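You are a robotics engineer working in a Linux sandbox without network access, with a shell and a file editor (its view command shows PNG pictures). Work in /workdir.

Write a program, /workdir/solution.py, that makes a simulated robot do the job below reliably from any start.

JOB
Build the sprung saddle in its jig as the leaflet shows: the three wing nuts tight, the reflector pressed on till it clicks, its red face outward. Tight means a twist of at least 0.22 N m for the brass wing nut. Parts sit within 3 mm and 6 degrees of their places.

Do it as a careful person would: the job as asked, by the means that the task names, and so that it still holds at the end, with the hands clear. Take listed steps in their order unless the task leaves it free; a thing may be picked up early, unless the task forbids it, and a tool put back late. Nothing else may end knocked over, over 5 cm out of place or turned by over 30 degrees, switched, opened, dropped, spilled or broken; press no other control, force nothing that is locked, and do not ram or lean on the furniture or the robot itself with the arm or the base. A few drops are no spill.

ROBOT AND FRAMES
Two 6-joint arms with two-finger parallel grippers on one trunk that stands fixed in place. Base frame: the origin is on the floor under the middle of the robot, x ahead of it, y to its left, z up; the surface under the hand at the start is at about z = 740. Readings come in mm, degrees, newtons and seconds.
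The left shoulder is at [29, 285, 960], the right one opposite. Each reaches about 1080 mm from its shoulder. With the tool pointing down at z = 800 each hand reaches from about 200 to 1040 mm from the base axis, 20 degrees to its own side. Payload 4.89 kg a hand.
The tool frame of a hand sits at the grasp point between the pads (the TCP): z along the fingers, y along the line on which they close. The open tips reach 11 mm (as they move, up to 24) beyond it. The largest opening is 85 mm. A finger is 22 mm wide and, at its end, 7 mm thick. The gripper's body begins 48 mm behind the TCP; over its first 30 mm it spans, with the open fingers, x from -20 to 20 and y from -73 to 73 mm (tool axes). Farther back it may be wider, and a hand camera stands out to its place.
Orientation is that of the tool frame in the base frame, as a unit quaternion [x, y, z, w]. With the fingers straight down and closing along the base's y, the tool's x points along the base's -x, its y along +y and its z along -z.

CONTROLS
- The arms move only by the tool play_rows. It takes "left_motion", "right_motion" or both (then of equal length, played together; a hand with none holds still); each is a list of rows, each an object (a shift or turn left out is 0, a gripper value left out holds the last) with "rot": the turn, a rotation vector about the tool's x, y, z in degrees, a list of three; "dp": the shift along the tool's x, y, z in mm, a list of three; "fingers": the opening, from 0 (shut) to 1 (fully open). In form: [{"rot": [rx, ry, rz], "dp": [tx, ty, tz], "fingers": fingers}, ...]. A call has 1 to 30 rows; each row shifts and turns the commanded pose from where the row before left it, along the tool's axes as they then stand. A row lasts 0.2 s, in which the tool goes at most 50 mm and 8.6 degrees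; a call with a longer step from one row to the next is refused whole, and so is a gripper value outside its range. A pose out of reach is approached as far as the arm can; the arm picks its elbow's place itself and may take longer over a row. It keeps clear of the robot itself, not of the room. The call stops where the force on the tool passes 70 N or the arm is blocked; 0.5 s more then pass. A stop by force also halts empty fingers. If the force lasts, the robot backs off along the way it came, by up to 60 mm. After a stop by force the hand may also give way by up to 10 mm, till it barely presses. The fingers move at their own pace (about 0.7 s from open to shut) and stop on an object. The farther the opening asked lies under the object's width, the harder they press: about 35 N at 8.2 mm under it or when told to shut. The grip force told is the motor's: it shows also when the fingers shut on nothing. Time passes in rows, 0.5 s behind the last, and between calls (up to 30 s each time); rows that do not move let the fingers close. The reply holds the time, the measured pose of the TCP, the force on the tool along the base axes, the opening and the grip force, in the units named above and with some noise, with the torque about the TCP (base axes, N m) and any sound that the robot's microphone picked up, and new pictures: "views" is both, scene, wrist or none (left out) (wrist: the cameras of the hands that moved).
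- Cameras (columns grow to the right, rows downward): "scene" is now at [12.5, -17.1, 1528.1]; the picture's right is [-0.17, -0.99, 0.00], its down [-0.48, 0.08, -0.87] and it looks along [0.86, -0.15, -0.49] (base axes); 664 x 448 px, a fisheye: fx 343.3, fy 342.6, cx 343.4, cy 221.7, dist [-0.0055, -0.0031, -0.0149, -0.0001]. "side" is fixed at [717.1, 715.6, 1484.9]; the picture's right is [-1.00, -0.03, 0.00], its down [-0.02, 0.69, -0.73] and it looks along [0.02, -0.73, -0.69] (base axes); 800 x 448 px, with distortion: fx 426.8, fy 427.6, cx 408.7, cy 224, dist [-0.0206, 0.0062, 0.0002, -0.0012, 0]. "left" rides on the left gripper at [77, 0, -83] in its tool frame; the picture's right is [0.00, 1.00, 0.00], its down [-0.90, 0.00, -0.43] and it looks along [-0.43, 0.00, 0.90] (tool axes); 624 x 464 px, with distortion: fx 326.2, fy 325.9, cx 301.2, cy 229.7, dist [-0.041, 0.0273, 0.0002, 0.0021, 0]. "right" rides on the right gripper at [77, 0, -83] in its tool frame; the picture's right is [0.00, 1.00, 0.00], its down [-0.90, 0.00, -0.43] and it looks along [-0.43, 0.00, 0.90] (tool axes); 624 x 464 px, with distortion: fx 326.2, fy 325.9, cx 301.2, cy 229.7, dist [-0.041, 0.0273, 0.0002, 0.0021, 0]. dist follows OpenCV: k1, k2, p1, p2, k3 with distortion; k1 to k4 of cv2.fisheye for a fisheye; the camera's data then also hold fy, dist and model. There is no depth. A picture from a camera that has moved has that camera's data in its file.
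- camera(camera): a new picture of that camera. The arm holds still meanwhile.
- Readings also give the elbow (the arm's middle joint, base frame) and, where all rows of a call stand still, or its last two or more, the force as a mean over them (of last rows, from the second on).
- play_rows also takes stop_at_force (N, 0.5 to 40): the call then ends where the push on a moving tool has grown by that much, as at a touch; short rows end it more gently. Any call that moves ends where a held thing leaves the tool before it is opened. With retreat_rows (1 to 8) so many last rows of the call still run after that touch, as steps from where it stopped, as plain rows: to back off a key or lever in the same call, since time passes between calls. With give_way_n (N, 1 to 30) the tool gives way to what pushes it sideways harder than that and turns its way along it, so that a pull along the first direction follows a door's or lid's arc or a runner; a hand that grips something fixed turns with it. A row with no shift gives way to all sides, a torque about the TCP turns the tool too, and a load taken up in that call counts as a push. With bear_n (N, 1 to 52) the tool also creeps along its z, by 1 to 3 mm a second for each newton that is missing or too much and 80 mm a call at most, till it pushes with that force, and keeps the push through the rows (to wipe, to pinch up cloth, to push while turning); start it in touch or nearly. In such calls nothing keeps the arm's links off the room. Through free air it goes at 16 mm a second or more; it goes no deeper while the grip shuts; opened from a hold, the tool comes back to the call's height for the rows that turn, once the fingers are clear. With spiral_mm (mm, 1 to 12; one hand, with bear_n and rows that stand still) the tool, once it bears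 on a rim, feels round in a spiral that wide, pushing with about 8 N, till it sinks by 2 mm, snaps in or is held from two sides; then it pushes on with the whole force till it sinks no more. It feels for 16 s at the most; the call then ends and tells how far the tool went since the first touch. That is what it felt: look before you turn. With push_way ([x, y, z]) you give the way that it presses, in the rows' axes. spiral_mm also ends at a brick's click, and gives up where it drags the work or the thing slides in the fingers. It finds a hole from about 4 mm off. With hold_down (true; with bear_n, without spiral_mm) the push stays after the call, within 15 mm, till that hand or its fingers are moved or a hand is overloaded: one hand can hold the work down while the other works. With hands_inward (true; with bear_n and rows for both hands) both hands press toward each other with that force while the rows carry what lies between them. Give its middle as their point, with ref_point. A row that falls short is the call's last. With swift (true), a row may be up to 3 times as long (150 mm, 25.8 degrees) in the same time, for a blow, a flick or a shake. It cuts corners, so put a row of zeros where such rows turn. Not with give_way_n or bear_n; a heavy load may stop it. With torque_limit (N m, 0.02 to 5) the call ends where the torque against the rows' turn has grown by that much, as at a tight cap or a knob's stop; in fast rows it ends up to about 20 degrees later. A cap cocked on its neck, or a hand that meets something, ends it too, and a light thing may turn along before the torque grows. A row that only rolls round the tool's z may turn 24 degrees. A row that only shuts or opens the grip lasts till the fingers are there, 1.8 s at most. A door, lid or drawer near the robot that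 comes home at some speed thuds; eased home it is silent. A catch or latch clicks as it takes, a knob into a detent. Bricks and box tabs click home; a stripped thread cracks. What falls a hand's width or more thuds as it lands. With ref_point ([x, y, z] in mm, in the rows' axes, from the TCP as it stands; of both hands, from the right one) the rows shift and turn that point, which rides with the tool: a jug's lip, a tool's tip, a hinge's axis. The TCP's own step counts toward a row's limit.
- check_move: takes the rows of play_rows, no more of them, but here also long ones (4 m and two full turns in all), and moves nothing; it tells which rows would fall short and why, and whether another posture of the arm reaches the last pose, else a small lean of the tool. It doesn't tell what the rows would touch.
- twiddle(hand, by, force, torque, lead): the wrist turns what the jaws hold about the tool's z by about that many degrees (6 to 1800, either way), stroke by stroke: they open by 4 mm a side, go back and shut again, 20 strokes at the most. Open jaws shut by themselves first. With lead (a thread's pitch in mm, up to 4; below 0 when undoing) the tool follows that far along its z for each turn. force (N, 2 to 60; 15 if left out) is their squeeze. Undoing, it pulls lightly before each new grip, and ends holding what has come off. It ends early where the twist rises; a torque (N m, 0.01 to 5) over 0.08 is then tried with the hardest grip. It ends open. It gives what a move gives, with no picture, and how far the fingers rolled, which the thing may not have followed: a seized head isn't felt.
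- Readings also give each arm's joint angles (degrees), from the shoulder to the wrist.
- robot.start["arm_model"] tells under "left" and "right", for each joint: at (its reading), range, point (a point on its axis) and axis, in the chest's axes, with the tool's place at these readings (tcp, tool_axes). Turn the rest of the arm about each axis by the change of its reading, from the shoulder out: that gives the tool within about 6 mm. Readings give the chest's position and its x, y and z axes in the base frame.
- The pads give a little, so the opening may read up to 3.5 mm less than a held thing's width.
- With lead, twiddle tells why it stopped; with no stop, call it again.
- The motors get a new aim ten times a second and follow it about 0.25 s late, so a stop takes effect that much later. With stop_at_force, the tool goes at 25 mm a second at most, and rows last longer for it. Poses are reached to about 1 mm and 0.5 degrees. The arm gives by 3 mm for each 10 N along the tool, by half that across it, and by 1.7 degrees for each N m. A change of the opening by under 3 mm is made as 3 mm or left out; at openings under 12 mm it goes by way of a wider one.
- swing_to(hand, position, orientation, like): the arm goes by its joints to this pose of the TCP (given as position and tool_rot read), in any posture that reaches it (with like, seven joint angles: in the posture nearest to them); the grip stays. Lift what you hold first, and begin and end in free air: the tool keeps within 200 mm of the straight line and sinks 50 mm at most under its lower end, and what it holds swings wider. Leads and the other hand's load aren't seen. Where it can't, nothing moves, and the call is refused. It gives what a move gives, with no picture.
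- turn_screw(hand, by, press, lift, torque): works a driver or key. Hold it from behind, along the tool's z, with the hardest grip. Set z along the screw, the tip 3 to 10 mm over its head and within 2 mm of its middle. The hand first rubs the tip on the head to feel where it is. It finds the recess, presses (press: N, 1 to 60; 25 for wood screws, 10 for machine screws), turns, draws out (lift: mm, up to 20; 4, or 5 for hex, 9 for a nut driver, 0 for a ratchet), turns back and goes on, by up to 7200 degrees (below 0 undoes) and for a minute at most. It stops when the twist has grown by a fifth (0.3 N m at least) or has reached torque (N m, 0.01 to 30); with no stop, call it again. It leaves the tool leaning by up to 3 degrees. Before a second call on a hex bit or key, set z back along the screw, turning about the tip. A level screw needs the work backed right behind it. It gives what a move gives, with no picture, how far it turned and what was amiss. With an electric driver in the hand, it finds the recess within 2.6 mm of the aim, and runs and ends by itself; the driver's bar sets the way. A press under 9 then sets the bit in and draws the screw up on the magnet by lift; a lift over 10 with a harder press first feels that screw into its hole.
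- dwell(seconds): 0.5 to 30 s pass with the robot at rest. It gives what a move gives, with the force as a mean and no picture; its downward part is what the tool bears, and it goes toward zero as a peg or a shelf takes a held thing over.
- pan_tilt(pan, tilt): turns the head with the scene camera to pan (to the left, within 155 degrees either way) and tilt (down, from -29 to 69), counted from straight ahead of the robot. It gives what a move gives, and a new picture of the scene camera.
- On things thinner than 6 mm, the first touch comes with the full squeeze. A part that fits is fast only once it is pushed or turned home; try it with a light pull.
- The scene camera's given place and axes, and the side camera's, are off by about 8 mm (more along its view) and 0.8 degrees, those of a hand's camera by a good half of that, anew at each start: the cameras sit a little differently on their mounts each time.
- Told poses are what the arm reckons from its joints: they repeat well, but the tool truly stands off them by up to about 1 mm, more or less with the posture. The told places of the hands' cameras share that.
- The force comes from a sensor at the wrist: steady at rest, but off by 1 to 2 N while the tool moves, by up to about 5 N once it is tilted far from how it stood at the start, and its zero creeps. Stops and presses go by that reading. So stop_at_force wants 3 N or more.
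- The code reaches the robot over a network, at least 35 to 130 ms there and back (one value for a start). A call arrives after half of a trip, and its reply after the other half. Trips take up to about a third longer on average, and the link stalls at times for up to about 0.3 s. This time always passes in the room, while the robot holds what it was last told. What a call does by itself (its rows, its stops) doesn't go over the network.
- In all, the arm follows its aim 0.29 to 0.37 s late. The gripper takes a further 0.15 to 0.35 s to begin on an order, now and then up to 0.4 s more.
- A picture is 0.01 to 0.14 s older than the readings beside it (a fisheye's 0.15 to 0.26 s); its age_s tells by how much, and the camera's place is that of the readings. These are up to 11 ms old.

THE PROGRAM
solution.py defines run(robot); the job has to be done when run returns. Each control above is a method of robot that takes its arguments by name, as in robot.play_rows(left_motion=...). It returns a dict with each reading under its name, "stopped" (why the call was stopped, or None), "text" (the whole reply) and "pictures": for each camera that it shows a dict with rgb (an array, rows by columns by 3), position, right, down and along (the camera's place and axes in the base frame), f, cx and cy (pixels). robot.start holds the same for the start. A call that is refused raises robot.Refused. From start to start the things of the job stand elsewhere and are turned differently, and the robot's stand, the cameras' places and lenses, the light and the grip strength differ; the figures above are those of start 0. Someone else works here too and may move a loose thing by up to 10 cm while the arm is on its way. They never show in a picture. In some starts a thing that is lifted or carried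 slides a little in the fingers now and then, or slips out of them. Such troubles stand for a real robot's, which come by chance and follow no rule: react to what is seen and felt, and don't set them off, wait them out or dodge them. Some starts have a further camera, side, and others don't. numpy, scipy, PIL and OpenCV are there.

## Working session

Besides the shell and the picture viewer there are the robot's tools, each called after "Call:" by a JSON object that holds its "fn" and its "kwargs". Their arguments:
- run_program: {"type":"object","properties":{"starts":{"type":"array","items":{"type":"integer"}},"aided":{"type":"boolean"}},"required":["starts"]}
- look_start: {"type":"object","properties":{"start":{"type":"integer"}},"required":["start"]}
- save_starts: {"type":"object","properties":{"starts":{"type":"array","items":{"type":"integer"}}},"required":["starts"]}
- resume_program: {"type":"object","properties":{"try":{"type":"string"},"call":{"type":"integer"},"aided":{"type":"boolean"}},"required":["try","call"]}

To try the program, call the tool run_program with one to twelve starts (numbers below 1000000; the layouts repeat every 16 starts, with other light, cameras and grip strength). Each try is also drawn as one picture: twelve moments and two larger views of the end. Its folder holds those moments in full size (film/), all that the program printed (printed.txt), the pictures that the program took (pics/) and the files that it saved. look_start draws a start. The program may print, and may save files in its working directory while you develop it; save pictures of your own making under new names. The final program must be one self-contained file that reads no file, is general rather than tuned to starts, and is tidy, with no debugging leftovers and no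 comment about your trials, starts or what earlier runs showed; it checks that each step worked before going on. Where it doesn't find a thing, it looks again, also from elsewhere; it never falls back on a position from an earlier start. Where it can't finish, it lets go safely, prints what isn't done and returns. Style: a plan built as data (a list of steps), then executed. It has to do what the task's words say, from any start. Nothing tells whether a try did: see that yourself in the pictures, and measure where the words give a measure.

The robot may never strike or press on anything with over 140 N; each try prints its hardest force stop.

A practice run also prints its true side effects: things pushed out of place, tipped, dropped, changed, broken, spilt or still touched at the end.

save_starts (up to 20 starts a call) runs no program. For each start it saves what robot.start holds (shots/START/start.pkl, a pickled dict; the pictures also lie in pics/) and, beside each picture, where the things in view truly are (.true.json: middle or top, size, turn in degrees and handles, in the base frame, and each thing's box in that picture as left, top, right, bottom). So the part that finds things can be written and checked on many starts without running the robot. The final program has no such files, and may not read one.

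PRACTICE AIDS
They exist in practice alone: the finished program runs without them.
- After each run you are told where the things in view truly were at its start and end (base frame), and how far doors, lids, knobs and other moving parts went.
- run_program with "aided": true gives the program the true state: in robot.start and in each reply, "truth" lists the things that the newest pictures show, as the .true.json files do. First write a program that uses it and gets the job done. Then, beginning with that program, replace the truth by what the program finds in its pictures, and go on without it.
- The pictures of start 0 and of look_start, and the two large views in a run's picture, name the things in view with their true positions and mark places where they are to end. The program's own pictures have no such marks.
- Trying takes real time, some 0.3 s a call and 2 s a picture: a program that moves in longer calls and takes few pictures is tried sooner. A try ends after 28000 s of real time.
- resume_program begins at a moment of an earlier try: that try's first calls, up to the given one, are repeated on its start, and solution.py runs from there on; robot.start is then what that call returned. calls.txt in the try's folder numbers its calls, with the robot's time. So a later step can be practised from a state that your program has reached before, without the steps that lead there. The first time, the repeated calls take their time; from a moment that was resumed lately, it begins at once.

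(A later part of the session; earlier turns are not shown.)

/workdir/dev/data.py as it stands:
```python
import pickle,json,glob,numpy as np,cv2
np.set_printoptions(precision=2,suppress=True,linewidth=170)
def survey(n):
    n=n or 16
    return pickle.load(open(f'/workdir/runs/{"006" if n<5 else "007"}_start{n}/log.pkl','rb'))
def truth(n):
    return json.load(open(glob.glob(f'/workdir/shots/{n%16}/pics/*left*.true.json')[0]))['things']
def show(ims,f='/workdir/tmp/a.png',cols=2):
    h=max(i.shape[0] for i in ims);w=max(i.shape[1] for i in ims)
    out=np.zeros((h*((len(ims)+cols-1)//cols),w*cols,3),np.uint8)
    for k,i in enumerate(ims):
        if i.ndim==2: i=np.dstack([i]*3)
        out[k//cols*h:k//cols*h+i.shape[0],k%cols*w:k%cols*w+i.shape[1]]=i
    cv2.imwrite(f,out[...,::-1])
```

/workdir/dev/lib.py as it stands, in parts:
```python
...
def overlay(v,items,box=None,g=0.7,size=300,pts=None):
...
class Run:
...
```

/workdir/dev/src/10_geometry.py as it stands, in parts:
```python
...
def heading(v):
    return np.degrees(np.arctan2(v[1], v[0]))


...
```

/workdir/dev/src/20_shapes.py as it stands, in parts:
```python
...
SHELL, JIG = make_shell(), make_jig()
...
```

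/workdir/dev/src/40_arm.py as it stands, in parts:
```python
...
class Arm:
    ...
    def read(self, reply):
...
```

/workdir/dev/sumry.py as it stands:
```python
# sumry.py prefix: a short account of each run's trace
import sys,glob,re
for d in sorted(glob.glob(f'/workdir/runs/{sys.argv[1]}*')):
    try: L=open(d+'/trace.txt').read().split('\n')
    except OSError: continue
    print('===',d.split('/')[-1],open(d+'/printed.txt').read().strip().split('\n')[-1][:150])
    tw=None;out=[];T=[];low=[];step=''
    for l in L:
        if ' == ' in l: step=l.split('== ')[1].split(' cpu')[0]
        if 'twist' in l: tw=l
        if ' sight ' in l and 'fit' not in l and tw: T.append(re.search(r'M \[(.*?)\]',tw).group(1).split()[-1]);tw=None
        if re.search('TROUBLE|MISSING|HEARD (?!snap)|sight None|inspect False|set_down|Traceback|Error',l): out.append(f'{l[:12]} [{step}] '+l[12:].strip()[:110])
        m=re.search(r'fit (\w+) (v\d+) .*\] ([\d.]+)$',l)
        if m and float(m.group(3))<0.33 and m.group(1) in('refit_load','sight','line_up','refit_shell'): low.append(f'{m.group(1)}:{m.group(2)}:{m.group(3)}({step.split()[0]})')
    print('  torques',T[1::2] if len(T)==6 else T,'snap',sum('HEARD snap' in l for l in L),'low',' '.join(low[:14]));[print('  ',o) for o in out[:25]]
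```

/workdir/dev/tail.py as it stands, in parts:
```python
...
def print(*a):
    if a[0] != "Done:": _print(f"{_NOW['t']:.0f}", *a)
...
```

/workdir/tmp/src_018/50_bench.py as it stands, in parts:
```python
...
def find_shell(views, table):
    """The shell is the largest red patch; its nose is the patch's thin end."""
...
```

```bash
cd /workdir; python dev/sumry.py 019 | cut -c1-150 | grep -v "within reach"; for s in 9 10 11; do echo; grep -B5 -A1 "did not close" runs/019_start$s/trace.txt | cut -c1-160; done
```

```text
=== 019_start1 end 1063.8 built 18 pictures 109 cpu 64 real 2005 mem 424
  torques ['0.58', '0.59', '0.61'] snap 1 low 
    975.5 c383  [reflector on the tab] set_down
   1007.9 c395  [reflector on the tab] set_down
=== 019_start10 end 1170.7 built 18 pictures 133 cpu 87 real 2120 mem 427
  torques ['0.69', '0.52', '0.58'] snap 1 low sight:v30:0.09(seat) sight:v31:0.07(seat) refit_load:v51:0.29(spring) sight:v86:0.18(nut) sight:v87:0.18
    143.7 c50   [seat on the rear left stud] TROUBLE the fingers did not close on the seat
    150.6 c54   [seat on the rear left stud] sight None
    157.8 c56   [seat on the rear left stud] inspect False seat [ 673.  -144.6  753.3] tilt 20 [ 46.  -29.6   7.3]
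    157.8 c56   [seat on the rear left stud] MISSING {'seat': 1}
    261.4 c98   [spring on the rear left stud] set_down
    340.2 c132  [cup on the rear left stud] set_down
    485.7 c201  [nut on the nose stud] set_down
    493.7 c204  [nut on the nose stud] TROUBLE the nut left the right hand
    505.6 c209  [nut on the nose stud] sight None
    505.6 c209  [nut on the nose stud] MISSING {'nut': 1}
   1046.3 c421  [reflector on the tab] set_down
   1074.7 c432  [reflector on the tab] set_down
=== 019_start11 end 615.7 built 8 pictures 121 cpu 77 real 746 mem 426
  torques [] snap 0 low refit_shell:v28:0.3(buffer) sight:v35:0.08(seat) sight:v36:0.04(seat) refit_shell:v51:0.3(spacer) sight:v51:0.05(spacer) refit
     55.3 c22   [buffer on the nose stud] MISSING {'buffer': 1}
    171.4 c58   [seat on the rear left stud] TROUBLE the fingers did not close on the seat
    179.2 c62   [seat on the rear left stud] sight None
    186.2 c64   [seat on the rear left stud] inspect False seat [ 713.9 -446.1  754.9] tilt 17 [ 52.9 -25.1   8.9]
    186.2 c64   [seat on the rear left stud] MISSING {'seat': 1}
    263.2 c102  [spacer on the nose stud] sight None
    263.2 c102  [spacer on the nose stud] MISSING {'spacer': 1}
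    315.6 c124  [spacer on the nose stud] TROUBLE the spacer sits askew in the fingers
    317.9 c125  [spacer on the nose stud] set_down
    333.0 c132  [spacer on the nose stud] sight None
    529.5 c231  [frame on the studs] sight None
    529.5 c231  [frame on the studs] MISSING {'frame': 1}
    572.9 c246  [frame on the studs] sight None
    579.7 c250  [frame on the studs] sight None
    586.2 c254  [frame on the studs] sight None
    592.7 c258  [frame on the studs] sight None
    599.2 c262  [frame on the studs] sight None
    605.7 c266  [frame on the studs] sight None
=== 019_start14 end 1031.9 built 14 pictures 137 cpu 87 real 1788 mem 424
  torques ['0.04', '1.13', '0.06', '0.58'] snap 0 low sight:v81:0.17(nut) sight:v82:0.17(nut) sight:v85:0.22(nut) sight:v86:0.16(nut) sight:v102:0.19(
    442.1 c184  [nut on the nose stud] set_down
    628.2 c256  [nut on the rear left stud] TROUBLE the fingers did not close on the nut
    635.7 c260  [nut on the rear left stud] sight None
    649.7 c265  [nut on the rear left stud] TROUBLE the fingers did not close on the nut
    657.0 c269  [nut on the rear left stud] sight None
    662.9 c271  [nut on the rear left stud] inspect False nut [ 654.9 -123.8  749.1] tilt 124 [-3.1  6.2  1.1]
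    662.9 c271  [nut on the rear left stud] MISSING {'nut': 1}
    688.6 c280  [nut on the rear left stud] set_down
    869.0 c355  [nut on the rear right stud] TROUBLE the right hand was stopped: stopped in row 1 (right hand): the held thing left the tool; the comm
    882.7 c360  [nut on the rear right stud] sight None
    900.4 c366  [nut on the rear right stud] TROUBLE the fingers did not close on the nut
    913.6 c371  [nut on the rear right stud] sight None
    922.8 c374  [nut on the rear right stud] inspect False nut [1001.  -226.9  748.9] tilt 89 [ 217.  -269.9  -91.1]
    922.8 c374  [nut on the rear right stud] MISSING {'nut': 1}
    941.1 c382  [nut on the rear right stud] TROUBLE the fingers did not close on the nut
    956.1 c387  [nut on the rear right stud] sight None
    966.7 c390  [nut on the rear right stud] inspect False nut [ 995.8 -206.6  748.8] tilt 92 [ 211.8 -249.6  -91.2]
    966.7 c390  [nut on the rear right stud] MISSING {'nut': 1}
   1001.6 c403  [nut on the rear right stud] sight None
   1008.5 c407  [nut on the rear right stud] sight None
   1015.1 c411  [nut on the rear right stud] sight None
=== 019_start5 end 1212.7 built 18 pictures 138 cpu 90 real 2314 mem 427
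  torques ['1.3', '0.58', '0.6'] snap 1 low sight:v39:0.11(spacer) sight:v40:0.07(spacer) sight:v95:0.24(nut) sight:v96:0.16(nut) sight:v99:0.17(nut) 
    212.9 c79   [spacer on the nose stud] TROUBLE the spacer sits askew in the fingers
    215.1 c80   [spacer on the nose stud] set_down
    231.7 c87   [spacer on the nose stud] sight None
    501.3 c214  [nut on the nose stud] set_down
    842.9 c348  [nut on the rear right stud] TROUBLE the fingers did not close on the nut
    850.9 c352  [nut on the rear right stud] sight None
    864.7 c357  [nut on the rear right stud] set_down
    867.1 c358  [nut on the rear right stud] TROUBLE the nut left the right hand
    875.2 c362  [nut on the rear right stud] sight None
    875.2 c362  [nut on the rear right stud] MISSING {'nut': 1}
    892.9 c370  [nut on the rear right stud] TROUBLE the fingers did not close on the nut
    901.2 c374  [nut on the rear right stud] sight None
    906.2 c376  [nut on the rear right stud] inspect False nut [ 753.7 -317.   759. ] tilt 0 [-68.3  61.   -1. ]
    906.2 c376  [nut on the rear right stud] MISSING {'nut': 1}
   1117.9 c458  [collar on the socket] TROUBLE the collar left the right hand
   1126.3 c462  [collar on the socket] sight None
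   1126.3 c462  [collar on the socket] MISSING {'collar': 1}
=== 019_start9 end 1024.2 built 18 pictures 123 cpu 81 real 2014 mem 424
  torques ['0.64', '0.57', '0.54'] snap 1 low sight:v64:0.15(cup) sight:v65:0.16(cup)
    234.0 c86   [spring on the rear left stud] inspect False spring [ 804.1 -450.3  755.5] tilt 88 [ 0.1 -5.3 -1.5]
    234.0 c86   [spring on the rear left stud] MISSING {'spring': 1}
    273.7 c99   [spring on the rear left stud] set_down
    289.5 c106  [spring on the rear left stud] inspect False spring [575.1   3.  769.8] tilt 0 [-19.9 -12.    5.8]
    289.5 c106  [spring on the rear left stud] MISSING {'spring': 1}
    331.7 c125  [cup on the rear right stud] TROUBLE the fingers did not close on the cup
    338.9 c129  [cup on the rear right stud] sight None
    344.0 c131  [cup on the rear right stud] inspect False cup [ 831.1 -217.7  754.2] tilt 0 [-69.9 -35.7  -0.8]
    344.0 c131  [cup on the rear right stud] MISSING {'cup': 1}

 324.9 c122      fit inspect v63 [ 0.13 -0.35  0.21  0.42 -0.67 -0.94] 0.54
 324.9 c122      fit inspect v63 [ 0.41 -0.02  0.01  0.    0.   -0.29] 0.53
 324.9 c122   inspect True cup [ 831.1 -217.7  754.2] tilt 0 [ 0.1  0.3 -0.8]
 324.9 c122   grip right cup [ 831.1 -217.7  754.2] tilt 0 cost 7 direct False lean 10 yaw -0 open 56
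 329.8 c124     feel short 0.0 F [1.  0.6 0.6] w 56.3 lean 10 at [ 828.  -217.4  774.1]
 331.7 c125   TROUBLE the fingers did not close on the cup
 336.3 c128      fit refit_shell v64 [ 0.82  0.02  0.09  0.01 -0.   -0.06] 0.75

 130.1 c45    choose left seat [ 672.9 -144.6  752.7] tilt 20 cost 24 direct True lean 20 yaw 0 open 58
 137.0 c47       fit inspect v29 [ 0.17  0.01  0.6  -0.16  0.02  0.91] 0.37
 137.0 c47    inspect True seat [ 673.  -144.6  753.3] tilt 20 [ 46.  -29.6   7.3]
 137.0 c47    grip left seat [ 673.  -144.6  753.3] tilt 20 cost 15 direct False lean 20 yaw 1 open 58
 142.4 c49      feel short 0.0 F [-0.2  1.  -0.5] w 58.4 lean 20 at [ 668.7 -144.5  771.8]
 143.7 c50    TROUBLE the fingers did not close on the seat
 148.0 c53       fit refit_shell v30 [-0.26 -0.23 -0.14 -0.02  0.   -0.15] 0.65

 157.4 c53    choose right seat [ 714.2 -445.9  753.9] tilt 18 cost 25 direct True lean 18 yaw 3 open 58
 164.0 c55       fit inspect v34 [-0.33 -0.2   1.04 -0.84  0.46  0.61] 0.7
 164.0 c55    inspect True seat [ 713.9 -446.1  754.9] tilt 17 [-5.1  6.9  2.9]
 164.0 c55    grip right seat [ 713.9 -446.1  754.9] tilt 17 cost 15 direct False lean 17 yaw 0 open 58
 169.8 c57      feel short 0.0 F [-0.4 -0.8 -0.8] w 58.0 lean 17 at [ 702.7 -446.6  767.6]
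 171.4 c58    TROUBLE the fingers did not close on the seat
 176.5 c61       fit refit_shell v35 [-1.51 -0.65 -0.4   0.03  0.   -0.56] 0.53
```

```bash
cd /workdir; head -120 runs/019_start11/trace.txt | cut -c1-190
```

```text
   8.9 c4        fit calibrate v2 [-0.16 -0.22  0.55 -0.13 -0.02  0.07] 0.81
  20.5 c8        fit calibrate v6 [ 2.85 -2.79 -1.39 -0.54 -0.44 -1.11] 0.29
  20.5 c8        fit calibrate v6 [ 0.   -0.02  0.09 -0.07  0.17 -0.07  0.35 -0.2  -0.75 -0.   -0.   -0.2 ] 0.48
  20.5 c8        fit calibrate v6 [ 0.24 -0.21 -0.43 -0.01 -0.   -0.15] 0.31
  36.2 c15       fit calibrate v12 [-0.3  -0.04  0.65 -0.35  0.17  0.37] 0.77
  47.8 c19       fit calibrate v16 [ 1.57 -0.27  0.07  0.03  0.02 -0.02] 0.74
  47.8 c19       fit calibrate v16 [-0.03 -0.01  0.04  0.    0.07 -0.04  0.11  0.02  0.   -0.01 -0.03 -0.07] 0.73
  47.8 c19       fit calibrate v16 [ 0.09  0.01  0.1  -0.01 -0.03 -0.06] 0.74
  55.3 c22    search {'buffer': 4, 'seat': 2, 'spacer': 1, 'spring': 2, 'cup': 2, 'frame': 1, 'nut': 3, 'post': 1, 'collar': 1, 'reflector': 1} left {'buffer': 1} 
  55.3 c22  == buffer on the nose stud cpu 19 real 101 mem 426
  55.3 c22    MISSING {'buffer': 1}
  83.5 c27    search {'buffer': 1} left {} ['post [785.6 255.3 802.7] tilt 1 0.42', 'buffer [719.7  99.1 751.6] tilt 31 0.60']
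  83.5 c27    choose left buffer [836.6  84.8 754.9] tilt 1 cost 26 direct True lean 10 yaw -15 open 42
 104.0 c30       fit inspect v26 [ 1.01  0.03 -1.93 -0.48 -0.86 -0.52] 0.73
 104.0 c30       fit inspect v26 [-0.01 -0.01 -0.02 -0.   -0.   -0.15] 0.74
 104.0 c30    inspect True buffer [837.6  84.8 753. ] tilt 0 [-0.4 -0.2 -1. ]
 104.0 c30    grip left buffer [837.6  84.8 753. ] tilt 0 cost 20 direct False lean 10 yaw -15 open 42
 110.2 c32      feel short 0.0 F [-0.5 -0.9  0.3] w 42.4 lean 10 at [838.6  84.9 777.2]
 111.8 c33     gripped 21.6 9.2 [-0.7 -1.2  0.3] [-0.1   0.41  0.71]
 114.5 c34       fit refit_load v27 [-0.45 -0.33 -0.1  -0.03 -0.67  0.02] 0.61
 114.5 c34     held 21.6 9.3 [-0.  -1.9 -1.6]
 114.5 c34       fit refit_shell v27 [ 0.96 -0.14 -0.1  -0.01  0.    0.91] 0.36
 117.1 c36      feel short 69.29 F [-0.4 -0.9 -0.1] w 21.6 lean 10 at [875.5  -1.2 868.9]
 118.2 c37      feel short 69.09 F [-0.2 -1.4  0.6] w 21.6 lean 10 at [875.5  -1.2 868.7]
 122.7 c40       fit refit_shell v28 [-1.92  0.9  -0.48  0.    0.02 -0.08] 0.3
 122.7 c40       fit sight v28 [-0.32 -0.34 -0.94 -0.09 -0.   -0.03] 0.37
 122.7 c40    sight [-0.32 -0.34 -1.94]
 122.7 c40  == seat on the rear right stud cpu 34 real 169 mem 426
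 122.7 c40    choose right seat [ 784.8 -282.4  758. ] tilt 1 cost 23 direct True lean 9 yaw -0 open 58
 135.2 c43       fit inspect v30 [-0.19 -0.28  0.04 -0.16 -0.51  0.02] 0.79
 135.2 c43       fit inspect v30 [ 0.17  0.06  0.04 -0.   -0.   -0.12] 0.79
 135.2 c43    inspect True seat [ 784.8 -282.6  757.7] tilt 0 [-5.2  7.4  2.7]
 135.2 c43    grip right seat [ 784.8 -282.6  757.7] tilt 0 cost 14 direct False lean 10 yaw 0 open 58
 141.7 c45      feel short 0.0 F [ 0.  -0.5 -0.5] w 58.0 lean 10 at [ 781.9 -283.4  776.8]
 143.3 c46     gripped 37.6 10.9 [ 0.1 -0.7 -0.2] [-0.41 -0.77  0.35]
 146.4 c47       fit refit_load v31 [-0.16 -0.02  0.14 -0.12 -0.42  0.3 ] 0.7
 146.4 c47     held 37.6 10.5 [-4.7  7.5  2.6]
 146.4 c47       fit refit_shell v31 [ 0.89 -0.41  0.41  0.02  0.01 -0.19] 0.5
 149.1 c49      feel short 68.13 F [-0.1 -0.6 -1.1] w 39.1 lean 10 at [ 915.8 -150.7  868.2]
 153.5 c50      feel short 0.0 F [ 0.  -0.3 -0.2] w 40.0 lean 10 at [ 916.2 -151.   800.9]
 157.4 c53       fit refit_shell v32 [-0.41 -0.51  0.4   0.04  0.04  0.18] 0.47
 157.4 c53       fit sight v32 [ 0.05  0.22 -0.76  0.18  0.43 -0.4 ] 0.81
 157.4 c53    sight [ 0.01  0.24 -1.76]
 157.4 c53  == seat on the rear left stud cpu 40 real 205 mem 426
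 157.4 c53    choose right seat [ 714.2 -445.9  753.9] tilt 18 cost 25 direct True lean 18 yaw 3 open 58
 164.0 c55       fit inspect v34 [-0.33 -0.2   1.04 -0.84  0.46  0.61] 0.7
 164.0 c55    inspect True seat [ 713.9 -446.1  754.9] tilt 17 [-5.1  6.9  2.9]
 164.0 c55    grip right seat [ 713.9 -446.1  754.9] tilt 17 cost 15 direct False lean 17 yaw 0 open 58
 169.8 c57      feel short 0.0 F [-0.4 -0.8 -0.8] w 58.0 lean 17 at [ 702.7 -446.6  767.6]
 171.4 c58    TROUBLE the fingers did not close on the seat
 176.5 c61       fit refit_shell v35 [-1.51 -0.65 -0.4   0.03  0.   -0.56] 0.53
 176.5 c61       fit sight v35 [-0.03  0.16  0.15  0.21 -0.29  0.1 ] 0.08
 179.2 c62       fit refit_shell v36 [ 1.66  0.56 -0.75  0.08  0.02  0.48] 0.59
 179.2 c62       fit sight v36 [ 0.08  0.04  0.12 -0.02 -0.35  0.1 ] 0.04
 179.2 c62    sight None
 179.2 c62    choose right seat [ 713.9 -446.1  754.9] tilt 17 cost 24 direct True lean 17 yaw 0 open 58
 186.2 c64       fit inspect v38 [-0.77  0.57 -0.22  0.17  0.41  0.21] 0.04
 186.2 c64    inspect False seat [ 713.9 -446.1  754.9] tilt 17 [ 52.9 -25.1   8.9]
 186.2 c64    MISSING {'seat': 1}
 192.6 c67    search {'seat': 1} left {} ['buffer [719.7  99.1 751.6] tilt 31 0.60', 'seat [ 655.7 -413.7  749.1] tilt 1 0.74']
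 192.6 c67    choose right seat [ 655.7 -413.7  749.1] tilt 1 cost 14 direct True lean 1 yaw -15 open 58
 197.7 c69       fit inspect v43 [ 0.2  -0.04 -0.26  0.16 -0.36  0.24] 0.76
 197.7 c69       fit inspect v43 [0.04 0.01 0.01 0.   0.   0.1 ] 0.76
 197.7 c69    inspect True seat [ 656.  -413.7  748.7] tilt 0 [-5.   7.3  2.7]
 197.7 c69    grip right seat [ 656.  -413.7  748.7] tilt 0 cost 6 direct False lean 0 yaw -15 open 58
 203.3 c71      feel short 0.0 F [-0.4 -0.6  0.5] w 58.0 lean 0 at [ 656.3 -414.5  766.5]
 204.9 c72     gripped 36.8 8.6 [-0.5 -0.5  0.7] [ 0.25 -0.78  0.43]
 208.4 c73       fit refit_load v44 [ 0.31 -0.01 -0.52 -0.03 -0.16  0.02] 0.56
 208.4 c73     held 36.8 8.0 [-5.3  6.7  3.2]
 208.4 c73       fit refit_shell v44 [-0.05 -0.    0.27  0.06  0.03 -0.03] 0.7
 214.3 c75      feel short 0.0 F [ 0.  -0.6 -0.4] w 38.9 lean 0 at [ 829.8 -150.7  799.2]
 218.3 c78       fit refit_shell v45 [-1.67 -0.37  0.28  0.03 -0.    0.21] 0.57
 218.3 c78       fit sight v45 [ 0.84  0.09 -0.85 -0.06  0.83  0.41] 0.76
 218.3 c78    sight [0.75 0.08 0.65]
 218.3 c78  == spacer on the nose stud cpu 49 real 273 mem 426
 218.3 c78    choose left spacer [860.4 279.5 776.9] tilt 0 cost 15 direct True lean 10 yaw 0 open 36
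 227.9 c81       fit inspect v47 [ 0.08 -1.59 -1.39  0.19 -0.64 -1.15] 0.85
 227.9 c81       fit inspect v47 [ 0.02 -0.01 -0.02  0.02 -0.01  0.44] 0.85
 227.9 c81    inspect True spacer [860.6 277.9 775.5] tilt 0 [-0.4 -0.1 -0.5]
 227.9 c81    grip left spacer [860.6 277.9 775.5] tilt 0 cost 3 direct False lean 10 yaw -0 open 36
 233.4 c83      feel short 0.0 F [ 0.1 -0.6  1.5] w 36.0 lean 10 at [857.8 278.3 806.5]
 234.8 c84     gripped 17.6 35.6 [ 0.  -1.1  1.3] [ 0.09  0.29 -0.11]
 238.1 c85       fit refit_load v48 [ 0.13 -0.15  0.13  0.17 -0.23 -0.39] 0.71
 238.1 c85     held 17.6 36.1 [-0.9 -0.6 -1.1]
 238.1 c85       fit refit_shell v48 [ 3.02 -1.82  0.42  0.   -0.02  0.14] 0.36
 240.9 c87      feel short 70.12 F [-1.1 -0.5  0.9] w 17.6 lean 10 at [871.6  -2.5 899.5]
 242.1 c88      feel short 70.12 F [-0.9 -0.6  1.3] w 17.6 lean 10 at [871.6  -2.5 899.5]
 243.3 c89      feel short 0.0 F [-0.3 -0.4 -1.1] w 17.6 lean 10 at [872.2  -3.1 907.2]
 245.2 c90       fit refit_load v49 [-0.03  0.02  0.08 -0.01  0.11  0.11] 0.73
 245.2 c90     held 17.6 36.6 [-0.4 -0.5 -1. ]
 245.2 c90       fit refit_shell v49 [ 0.07 -0.31  0.07  0.02 -0.01  0.13] 0.39
 247.8 c92      feel short 69.9 F [-0.6 -1.2  1.4] w 17.6 lean 10 at [872.   -3.1 899.3]
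 248.9 c93      feel short 69.9 F [-0.3 -1.4  2.1] w 17.6 lean 10 at [872.   -3.1 899.3]
 250.2 c94      feel short 0.0 F [ 0.  -0.3 -1.3] w 17.6 lean 10 at [871.6  -4.2 906.8]
 252.0 c95       fit refit_load v50 [-0.03  0.01  0.04 -0.02  0.18  0.16] 0.72
 252.0 c95     held 17.6 36.5 [-0.4 -1.5 -0.9]
 252.0 c95       fit refit_shell v50 [-0.08 -0.5  -0.03  0.02 -0.01  0.05] 0.37
 254.9 c97      feel short 71.33 F [-0.3 -1.2  1.2] w 17.6 lean 10 at [869.8  -3.5 899.1]
 256.0 c98      feel short 71.33 F [-0.1 -1.3  1.5] w 17.6 lean 10 at [869.8  -3.5 899.1]
 260.5 c101      fit refit_shell v51 [ 1.57 -0.83 -0.22 -0.01  0.    0.9 ] 0.3
 260.5 c101      fit sight v51 [ 0.04 -0.05 -0.07 -0.27 -0.16 -0.06] 0.05
 263.2 c102      fit refit_shell v52 [-0.04 -0.59 -0.32 -0.01  0.01  0.35] 0.23
 263.2 c102      fit sight v52 [-0.32 -0.25 -0.7   0.6  -0.24 -0.01] 0.2
 263.2 c102   sight None
 263.2 c102   MISSING {'spacer': 1}
 276.8 c107   search {'spacer': 1} left {} ['buffer [719.7  99.1 751.6] tilt 31 0.60', 'spacer [843.9  19.4 762.7] tilt 96 0.42']
 276.8 c107   choose right spacer [843.9  19.4 762.7] tilt 84 cost 37 direct True lean 56 yaw 140 open 36
 288.8 c110      fit inspect v59 [ 1.43  1.42 -0.42  2.08  2.6   2.18] 0.33
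 288.8 c110      fit inspect v59 [-0.06  0.05 -0.    0.    0.    0.07] 0.34
 288.8 c110   inspect True spacer [845.3  20.9 763. ] tilt 90 [ 3.3 -0.1 -5. ]
 288.8 c110   grip right spacer [845.3  20.9 763. ] tilt 90 cost 23 direct False lean 50 yaw 143 open 36
 294.3 c112     feel short 0.0 F [ 1.1 -1.  -1.2] w 36.0 lean 50 at [823.8  38.1 776.3]
 295.8 c113    gripped 18.0 36.0 [ 1.  -1.  -1.3] [0.36 0.51 0.85]
 301.6 c114      fit refit_load v60 [ 1.73 -0.57  0.03  0.18  0.53 -2.36] 0.3
 301.6 c114      fit refit_load v60 [ 1.17 -0.06 -1.17 -0.02  0.97  0.58] 0.65
 301.6 c114    held 18.0 36.3 [-5.2  6.9  2.5]
 301.6 c114      fit refit_shell v60 [-0.46 -0.1  -0.07  0.01 -0.   -0.11] 0.31
 304.7 c116     feel short 75.88 F [-0.3 -1.6 -0.7] w 18.0 lean 65 at [862.3  -7.2 884.1]
 305.9 c117     feel short 75.88 F [ 0.  -1.7 -0.2] w 18.0 lean 65 at [862.1  -7.2 884.1]
 307.1 c118     feel short 0.0 F [-0.7 -2.1 -2.5] w 18.0 lean 65 at [861.6  -6.2 890.6]
```

```bash
cd /workdir; cat > tmp/v.py <<'E'
exec(open('/workdir/dev/lib.py').read())
R=Run('019_start11');V=[R[k] for k in range(7)]
for v in V: v.arm.mount=R.views[0]['mount']
sh=find_shell(V[:3],740.);print(sh[:3,3],heading(sh[:3,0]))
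s2=find_shell(V[3:],740.);print(s2[:3,3],heading(s2[:3,0]))
s2=find_shell(V,740.);print(s2[:3,3],heading(s2[:3,0]))
show([overlay(v,[(SHELL,sh)],size=400) for v in V[1:]],cols=3)
E
python tmp/v.py
```

```text
[871.91 -86.34 754.49] 90.15826265930889
[879.87 -95.73 748.41] 90.20751594813763
[879.91 -95.72 748.33] 90.18695241948494
```

View /workdir/tmp/a.png

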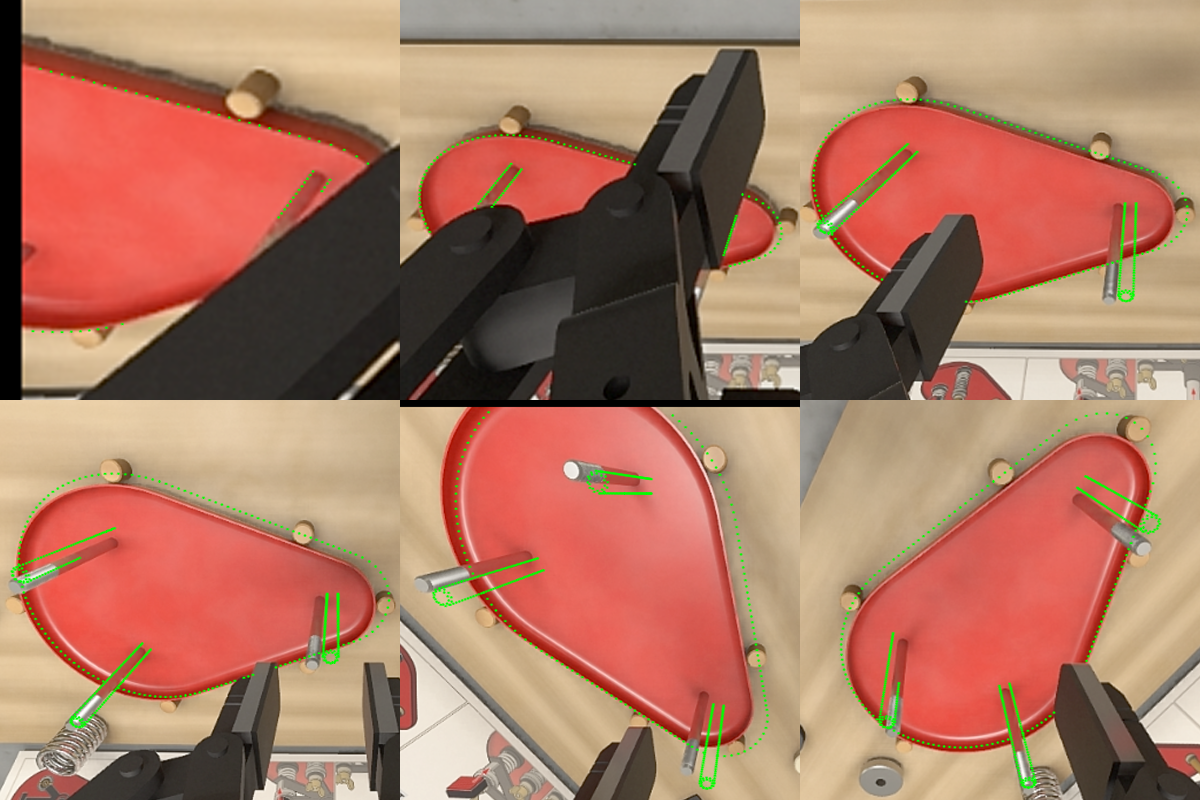

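```bash
cd /workdir; sed -n '/== spacer/,/== spring/p' runs/019_start5/trace.txt | cut -c1-150 | head -30; echo; sed -n '/== nut on the rear right/,/== post/p' runs/019_start5/trace.txt | grep -v "twist\|refit_shell" | cut -c1-150 | head -36; echo;  grep -v "twist\|refit_shell\|fit sight" runs/019_start14/trace.txt | sed -n '/== nut on the rear left/,$p' | cut -c1-150 | head -75
```

```text
 190.8 c72  == spacer on the nose stud cpu 38 real 243 mem 427
 190.8 c72    choose left spacer [836.7 334.1 775.4] tilt 0 cost 16 direct True lean 0 yaw 0 open 36
 200.8 c75       fit inspect v36 [ 0.39 -0.1  -0.08 -0.28  0.32 -3.88] 0.74
 200.8 c75       fit inspect v36 [ 0.08  0.01  0.01 -0.    0.01  0.69] 0.72
 200.8 c75    inspect True spacer [837.2 334.  775. ] tilt 0 [ 0.2 -0.  -1. ]
 200.8 c75    grip left spacer [837.2 334.  775. ] tilt 0 cost 0 direct False lean 0 yaw 0 open 36
 206.7 c77      feel short 0.0 F [0.3 0.  0.1] w 36.5 lean 0 at [837.5 334.1 806.2]
 208.3 c78     gripped 17.9 29.5 [ 0.4 -0.2  0. ] [ 0.25  0.11 -0.13]
 212.9 c79       fit refit_load v37 [-0.3   0.01 -0.28 -0.08  0.17 -0.  ] 0.69
 212.9 c79     held 17.9 29.8 [-0.8  0.1 -0.7]
 212.9 c79       fit refit_shell v37 [ 2.15 -0.25 -0.05  0.    0.   -0.08] 0.73
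 212.9 c79    TROUBLE the spacer sits askew in the fingers
 215.1 c80      feel short 0.0 F [ 0.1 -0.3 -1.3] w 17.9 lean 0 at [870.5 114.3 948.3]
 215.1 c80    set_down
 219.7 c81       fit refit_load v38 [ 0.19  0.01 -0.19  0.01  0.01 -0.04] 0.69
 219.7 c81     held 17.9 29.8 [ 0.5 -0.5 -0.7]
 224.2 c83      feel short 5.37 F [ 0.4 -0.5  0.7] w 17.9 lean 0 at [618.9   0.9 797.1]
 229.3 c86       fit refit_shell v39 [ 0.13  0.55 -0.46  0.03  0.    0.03] 0.67
 229.3 c86       fit sight v39 [-0.02 -0.21  0.18  0.03 -0.34 -0.01] 0.11
 231.7 c87       fit refit_shell v40 [ 0.    0.08 -0.03  0.02  0.    0.03] 0.67
 231.7 c87       fit sight v40 [ 0.15 -0.    0.61  0.45 -0.05 -0.04] 0.07
 231.7 c87    sight None
 231.7 c87    choose left spacer [618.9   1.1 766. ] tilt 0 cost 13 direct True lean 10 yaw -30 open 36
 237.2 c89       fit inspect v42 [-0.45  0.04  0.63 -0.1   0.04 -1.12] 0.9
 237.2 c89       fit inspect v42 [ 0.17 -0.18  0.04 -0.    0.02  0.43] 0.86
 237.2 c89    inspect True spacer [618.6   1.  766. ] tilt 0 [ 0.6 -1.  -1. ]
 237.2 c89    grip left spacer [618.6   1.  766. ] tilt 0 cost 3 direct False lean 10 yaw -30 open 36
 242.5 c91      feel short 0.0 F [-0.1 -0.4  0. ] w 35.2 lean 10 at [617.    2.6 797.4]
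 244.1 c92     gripped 17.9 29.4 [ 0.  -0.3  0.1] [0.84 0.16 0.18]
 247.5 c93       fit refit_load v43 [-0.5  -0.04 -0.17  0.1  -0.08 -0.32] 0.72

 830.4 c343 == nut on the rear right stud cpu 68 real 1628 mem 427
 830.4 c343   choose right nut [ 777.7 -421.1  748.7] tilt 92 cost 81 direct False lean 2 yaw 76 open 55
 835.6 c345      fit inspect v94 [ 0.42  0.53 -0.49 -2.89 -1.17 -0.28] 0.54
 835.6 c345   inspect True nut [ 778.1 -420.6  748.2] tilt 89 [ 0.1  0.4 -0.8]
 835.6 c345   grip right nut [ 778.1 -420.6  748.2] tilt 89 cost 13 direct False lean 1 yaw 77 open 55
 841.1 c347     feel short 0.0 F [-0.4  0.4  1. ] w 55.2 lean 1 at [ 777.6 -426.7  763.8]
 842.9 c348   TROUBLE the fingers did not close on the nut
 848.2 c351      fit sight v95 [-0.28  0.26 -1.03  0.16 -0.1   1.15] 0.24
 850.9 c352      fit sight v96 [-0.23 -0.03 -0.76  0.04  0.02  0.44] 0.16
 850.9 c352   sight None
 850.9 c352   choose right nut [ 778.1 -420.6  748.2] tilt 89 cost 82 direct False lean 1 yaw 77 open 55
 856.9 c354      fit inspect v98 [-0.28 -1.29 -0.16 -0.63  0.15  4.25] 0.12
 856.9 c354      fit inspect v98 [-0.    0.    0.    0.    0.   -0.11] 0.71
 856.9 c354   inspect True nut [ 791.8 -409.4  750. ] tilt 0 [-0.2 -0.4 -1. ]
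 856.9 c354   grip right nut [ 791.8 -409.4  750. ] tilt 0 cost 5 direct False lean 0 yaw 77 open 55
 862.5 c356     feel short 0.0 F [-0.2 -0.3  0.4] w 55.2 lean 0 at [ 791.9 -409.2  772.7]
 864.7 c357    gripped 36.8 29.6 [-0.3 -0.5  0.6] [ 0.12  0.21 -0.  ]
 864.7 c357   set_down
 867.1 c358    STOP stopped in row 8 (right hand): the held thing left the tool; the commanded pose is now the measured one
 867.1 c358   TROUBLE the nut left the right hand
 872.5 c361      fit sight v99 [-0.03 -0.19 -0.98 -0.   -0.1  -0.01] 0.17
 875.2 c362      fit sight v100 [ 0.27 -0.1  -0.61  0.09 -0.13 -0.31] 0.19
 875.2 c362   sight None
 875.2 c362   MISSING {'nut': 1}
 882.1 c365   search {'nut': 1} left {} ['reflector [844.7 299.5 763.3] tilt 1 0.65', 'nut [ 753.2 -317.3  758.9] tilt 1 0.69']
 882.1 c365   choose right nut [ 753.2 -317.3  758.9] tilt 1 cost 24 direct True lean 20 yaw 11 open 37
 886.5 c367      fit inspect v105 [ 0.4   0.27  0.17  0.73 -0.05  0.35] 0.4
 886.5 c367      fit inspect v105 [ 0.09 -0.05  0.   -0.   -0.   -0.05] 0.4
 886.5 c367   inspect True nut [ 753.7 -317.   759. ] tilt 0 [-68.3  61.   -1. ]
 886.5 c367   grip right nut [ 753.7 -317.   759. ] tilt 0 cost 10 direct False lean 20 yaw 11 open 37
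 891.4 c369     feel short 0.0 F [-1.5 -0.5  0.4] w 36.8 lean 20 at [ 748.2 -317.7  776.2]
 892.9 c370   TROUBLE the fingers did not close on the nut
 898.5 c373      fit sight v106 [-0.09 -0.22 -0.96 -0.14 -0.16  0.46] 0.19
 901.2 c374      fit sight v107 [ 0.1  -0.21 -0.94 -0.09 -0.04 -1.18] 0.18
 901.2 c374   sight None
 901.2 c374   choose right nut [ 753.7 -317.   759. ] tilt 0 cost 24 direct True lean 20 yaw 11 open 37

 615.6 c251 == nut on the rear left stud cpu 57 real 1040 mem 424
 615.6 c251   choose left nut [ 664.1 -137.9  749. ] tilt 91 cost 78 direct False lean 2 yaw -4 open 55
 620.9 c253      fit inspect v80 [ 0.82 -0.15 -0.67 -0.21  1.05  0.6 ] 0.58
 620.9 c253   inspect True nut [ 664.9 -138.   748.3] tilt 90 [ 0.9 -0.  -0.7]
 620.9 c253   grip left nut [ 664.9 -138.   748.3] tilt 90 cost 12 direct False lean 1 yaw -3 open 55
 626.1 c255     feel short 0.0 F [ 0.2  1.  -0.8] w 54.8 lean 1 at [ 660.  -138.4  764.9]
 628.2 c256   TROUBLE the fingers did not close on the nut
 635.7 c260   sight None
 635.7 c260   choose left nut [ 664.9 -138.   748.3] tilt 90 cost 80 direct False lean 1 yaw -3 open 55
 641.1 c262      fit inspect v84 [-0.32 -0.2  -0.02 -0.21 -0.38 -2.9 ] 0.08
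 641.1 c262   inspect True nut [ 654.9 -123.8  749.1] tilt 124 [-0.1  0.2  1.1]
 641.1 c262   grip left nut [ 654.9 -123.8  749.1] tilt 124 cost 26 direct False lean 45 yaw -4 open 56
 647.6 c264     feel short 0.0 F [0.1 0.8 1.4] w 55.1 lean 45 at [ 643.8 -120.9  765.9]
 649.7 c265   TROUBLE the fingers did not close on the nut
 657.0 c269   sight None
 657.0 c269   choose left nut [ 654.9 -123.8  749.1] tilt 124 cost 90 direct False lean 45 yaw -4 open 56
 662.9 c271      fit inspect v88 [-0.38 -0.77  0.63 -0.97  1.46 -1.54] 0.11
 662.9 c271   inspect False nut [ 654.9 -123.8  749.1] tilt 124 [-3.1  6.2  1.1]
 662.9 c271   MISSING {'nut': 1}
 669.6 c274   search {'nut': 1} left {} ['reflector [794.7 399.3 763.6] tilt 1 0.62', 'nut [ 657.9 -129.5  748.9] tilt 126 0.62']
 669.6 c274   choose right nut [ 657.9 -129.5  748.9] tilt 126 cost 86 direct False lean 46 yaw 9 open 56
 680.9 c277      fit inspect v93 [ 0.19 -0.37 -0.18 -1.05 -2.15 -4.15] 0.38
 680.9 c277   inspect True nut [ 658.1 -129.8  748.7] tilt 128 [0.1 0.2 0.7]
 680.9 c277   grip right nut [ 658.1 -129.8  748.7] tilt 128 cost 18 direct False lean 38 yaw 6 open 56
 686.5 c279     feel short 0.0 F [-1.5 -0.4 -0.9] w 55.6 lean 38 at [ 645.  -132.   765.7]
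 688.6 c280    gripped 38.1 37.4 [-1.4 -0.7 -0.7] [-0.32 -0.24  0.49]
 688.6 c280   set_down
 692.8 c281      fit refit_load v94 [-0.48  0.34  0.45  0.04  0.44 -1.73] 0.58
 692.8 c281    held 38.1 38.0 [ 0.9 -0.7 -0.3]
 697.3 c283     feel short 5.18 F [-2.3  2.8  1. ] w 38.1 lean 55 at [598.   43.6 767.2]
 699.5 c285   choose right nut [582.8  52.8 750.2] tilt 0 cost 7 direct True lean 0 yaw 60 open 37
 705.1 c287      fit inspect v96 [ 1.83  1.3  -0.09  1.93 -0.34 -3.07] 0.08
 705.1 c287      fit inspect v96 [ 0.04  0.17  0.02 -0.    0.    0.07] 0.6
 705.1 c287   inspect True nut [591.6  49.2 750.3] tilt 0 [-0.4  0.2 -0.7]
 705.1 c287   grip right nut [591.6  49.2 750.3] tilt 0 cost 3 direct False lean 0 yaw 62 open 37
 709.8 c289     feel short 0.0 F [0.2 0.7 1.1] w 36.7 lean 0 at [591.8  49.1 765.2]
 711.1 c290    gripped 18.9 37.4 [-0.2  0.9  1.4] [ 0.05 -0.07 -0.42]
 714.0 c291      fit refit_load v97 [-0.42  0.1   0.18  0.04  0.13  1.28] 0.56
 714.0 c291    held 18.9 37.9 [ 0.7 -0.1 -0.8]
 716.8 c293     feel short 6.37 F [-0.4  1.4  1.3] w 18.9 lean 0 at [783.9  42.9 861.8]
 722.2 c295     feel short 6.0 F [-0.1  0.6 -0.8] w 18.9 lean 0 at [783.9  42.9 861.4]
 727.8 c299   sight [ 0.08 -0.01  6.44]
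 735.0 c301     feel short 0.0 F [0.3 0.9 1. ] w 52.1 lean 0 at [784.4  42.7 862.9]
 857.4 c350   sight [ 0.09 -0.02 -0.46]
 857.4 c350 == nut on the rear right stud cpu 71 real 1579 mem 424
 857.4 c350   choose right nut [ 998.7 -213.6  748.3] tilt 92 cost 154 direct False lean 18 yaw 8 open 55
 862.1 c352      fit inspect v101 [ 0.6   0.19  0.4  -0.53 -0.08 -0.14] 0.57
 862.1 c352   inspect True nut [ 999.3 -213.4  748.7] tilt 92 [ 215.3 -256.4  -91.3]
 862.1 c352   grip right nut [ 999.3 -213.4  748.7] tilt 92 cost 20 direct False lean 18 yaw 8 open 55
 866.9 c354     feel short 0.0 F [-0.9  0.3  0.5] w 55.1 lean 18 at [1004.2 -212.2  764.2]
 869.0 c355    STOP stopped in row 1 (right hand): the held thing left the tool; the commanded pose is now the measured one
 869.0 c355   TROUBLE the right hand was stopped: stopped in row 1 (right hand): the held thing left the tool; the commanded pose is now the measured 
 882.7 c360   sight None
 882.7 c360   choose right nut [ 999.3 -213.4  748.7] tilt 92 cost 154 direct False lean 18 yaw 8 open 55
 892.4 c363      fit inspect v105 [-0.19 -0.08  0.09  0.87 -0.65  2.5 ] 0.06
 892.4 c363   inspect True nut [1001.  -226.9  748.9] tilt 89 [ 217.  -269.9  -91.1]
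 892.4 c363   grip right nut [1001.  -226.9  748.9] tilt 89 cost 47 direct False lean 12 yaw -30 open 55
 898.4 c365     feel short 0.0 F [0.2 0.  0.7] w 55.1 lean 12 at [1010.  -233.1  765.8]
 900.4 c366   TROUBLE the fingers did not close on the nut
 913.6 c371   sight None
 913.6 c371   choose right nut [1001.  -226.9  748.9] tilt 89 cost 177 direct False lean 12 yaw -30 open 55
 922.8 c374      fit inspect v109 [-0.77  0.83 -0.06 -0.28  0.39  0.1 ] 0.02
 922.8 c374   inspect False nut [1001.  -226.9  748.9] tilt 89 [ 217.  -269.9  -91.1]
 922.8 c374   MISSING {'nut': 1}
 929.5 c377   search {'nut': 1} left {} ['reflector [794.7 399.3 763.6] tilt 1 0.62', 'nut [ 995.7 -206.7  748.2] tilt 93 0.55']
 929.5 c377   choose right nut [ 995.7 -206.7  748.2] tilt 93 cost 156 direct False lean 17 yaw 11 open 55
 934.1 c379      fit inspect v114 [ 0.12  0.12  0.61  0.83 -0.16  0.52] 0.58
 934.1 c379   inspect True nut [ 995.8 -206.6  748.8] tilt 92 [ 211.8 -249.6  -91.2]
 934.1 c379   grip right nut [ 995.8 -206.6  748.8] tilt 92 cost 22 direct False lean 18 yaw 11 open 55
 939.1 c381     feel short 0.0 F [ 0.  -0.4  0.1] w 54.8 lean 18 at [ 999.8 -206.2  764.4]
 941.1 c382   TROUBLE the fingers did not close on the nut
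 956.1 c387   sight None
 956.1 c387   choose right nut [ 995.8 -206.6  748.8] tilt 92 cost 155 direct False lean 18 yaw 11 open 55
 966.7 c390      fit inspect v118 [-0.1   0.47 -0.22 -1.3   1.4   7.17] 0.09
 966.7 c390   inspect False nut [ 995.8 -206.6  748.8] tilt 92 [ 211.8 -249.6  -91.2]
```

```bash
cd /workdir; sed -n '254,258p;263,267p;353,357p;365,368p;381,384p' runs/019_start14/calls.txt | cut -c1-260; echo; sed -n '346,350p' runs/019_start5/calls.txt | cut -c1-260;  grep -B6 "nut left" runs/019_start10/trace.txt | cut -c1-150; grep -h -A2 "grip .* nut .* open 5[56]" runs/01[89]*/trace.txt | grep -v feel | cut -c1-150
```

```text
254 623.1 s play_rows
255 626.1 s play_rows
256 628.2 s play_rows
257 630.0 s play_rows
258 630.9 s play_rows
263 644.4 s play_rows
264 647.6 s play_rows
265 649.7 s play_rows
266 651.2 s play_rows
267 652.2 s play_rows
353 864.0 s play_rows
354 866.9 s play_rows
355 869.0 s play_rows
356 870.5 s play_rows
357 871.5 s play_rows
365 898.4 s play_rows
366 900.4 s play_rows
367 901.7 s play_rows
368 902.6 s play_rows
381 939.1 s play_rows
382 941.1 s play_rows
383 942.8 s play_rows
384 944.6 s play_rows

346 838.0 s play_rows
347 841.1 s play_rows
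348 842.9 s play_rows
349 844.2 s play_rows
350 845.2 s play_rows
 479.0 c198   grip right nut [ 919.3 -220.6  759.7] tilt 0 cost 1 direct False lean 0 yaw 13 open 55
 483.6 c200     feel short 0.0 F [0.2 0.1 0.7] w 54.7 lean 0 at [ 918.9 -220.   779.2]
 485.7 c201    gripped 36.4 37.9 [0.1 0.1 0.9] [-0.35  0.55 -0.09]
 485.7 c201   set_down
 489.3 c202      fit refit_load v85 [-0.1   0.1   0.13 -0.15 -0.52  1.21] 0.69
 489.3 c202    held 36.4 38.1 [-203.3  285.2   25.3]
 493.7 c204   TROUBLE the nut left the right hand
 427.6 c179   grip right nut [ 796.8 -218.   759.2] tilt 0 cost 1 direct False lean 0 yaw 3 open 55
 434.3 c182    gripped 36.8 41.8 [ 0.2 -0.4  0.9] [ 0.16 -0.23  0.47]
--
 479.0 c198   grip right nut [ 919.3 -220.6  759.7] tilt 0 cost 1 direct False lean 0 yaw 13 open 55
 485.7 c201    gripped 36.4 37.9 [0.1 0.1 0.9] [-0.35  0.55 -0.09]
--
 620.9 c253   grip left nut [ 664.9 -138.   748.3] tilt 90 cost 12 direct False lean 1 yaw -3 open 55
 628.2 c256   TROUBLE the fingers did not close on the nut
--
 641.1 c262   grip left nut [ 654.9 -123.8  749.1] tilt 124 cost 26 direct False lean 45 yaw -4 open 56
 649.7 c265   TROUBLE the fingers did not close on the nut
--
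 680.9 c277   grip right nut [ 658.1 -129.8  748.7] tilt 128 cost 18 direct False lean 38 yaw 6 open 56
 688.6 c280    gripped 38.1 37.4 [-1.4 -0.7 -0.7] [-0.32 -0.24  0.49]
--
 862.1 c352   grip right nut [ 999.3 -213.4  748.7] tilt 92 cost 20 direct False lean 18 yaw 8 open 55
 869.0 c355    STOP stopped in row 1 (right hand): the held thing left the tool; the commanded pose is now the measured one
--
 892.4 c363   grip right nut [1001.  -226.9  748.9] tilt 89 cost 47 direct False lean 12 yaw -30 open 55
 900.4 c366   TROUBLE the fingers did not close on the nut
--
 934.1 c379   grip right nut [ 995.8 -206.6  748.8] tilt 92 cost 22 direct False lean 18 yaw 11 open 55
 941.1 c382   TROUBLE the fingers did not close on the nut
--
 493.5 c211   grip right nut [ 877.2 -395.8  759. ] tilt 0 cost 2 direct False lean 0 yaw -35 open 55
 501.3 c214    gripped 36.8 29.8 [ 0.4 -0.2  1.4] [ 0.53 -0.22 -0.05]
--
 835.6 c345   grip right nut [ 778.1 -420.6  748.2] tilt 89 cost 13 direct False lean 1 yaw 77 open 55
 842.9 c348   TROUBLE the fingers did not close on the nut
--
 856.9 c354   grip right nut [ 791.8 -409.4  750. ] tilt 0 cost 5 direct False lean 0 yaw 77 open 55
 864.7 c357    gripped 36.8 29.6 [-0.3 -0.5  0.6] [ 0.12  0.21 -0.  ]
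```

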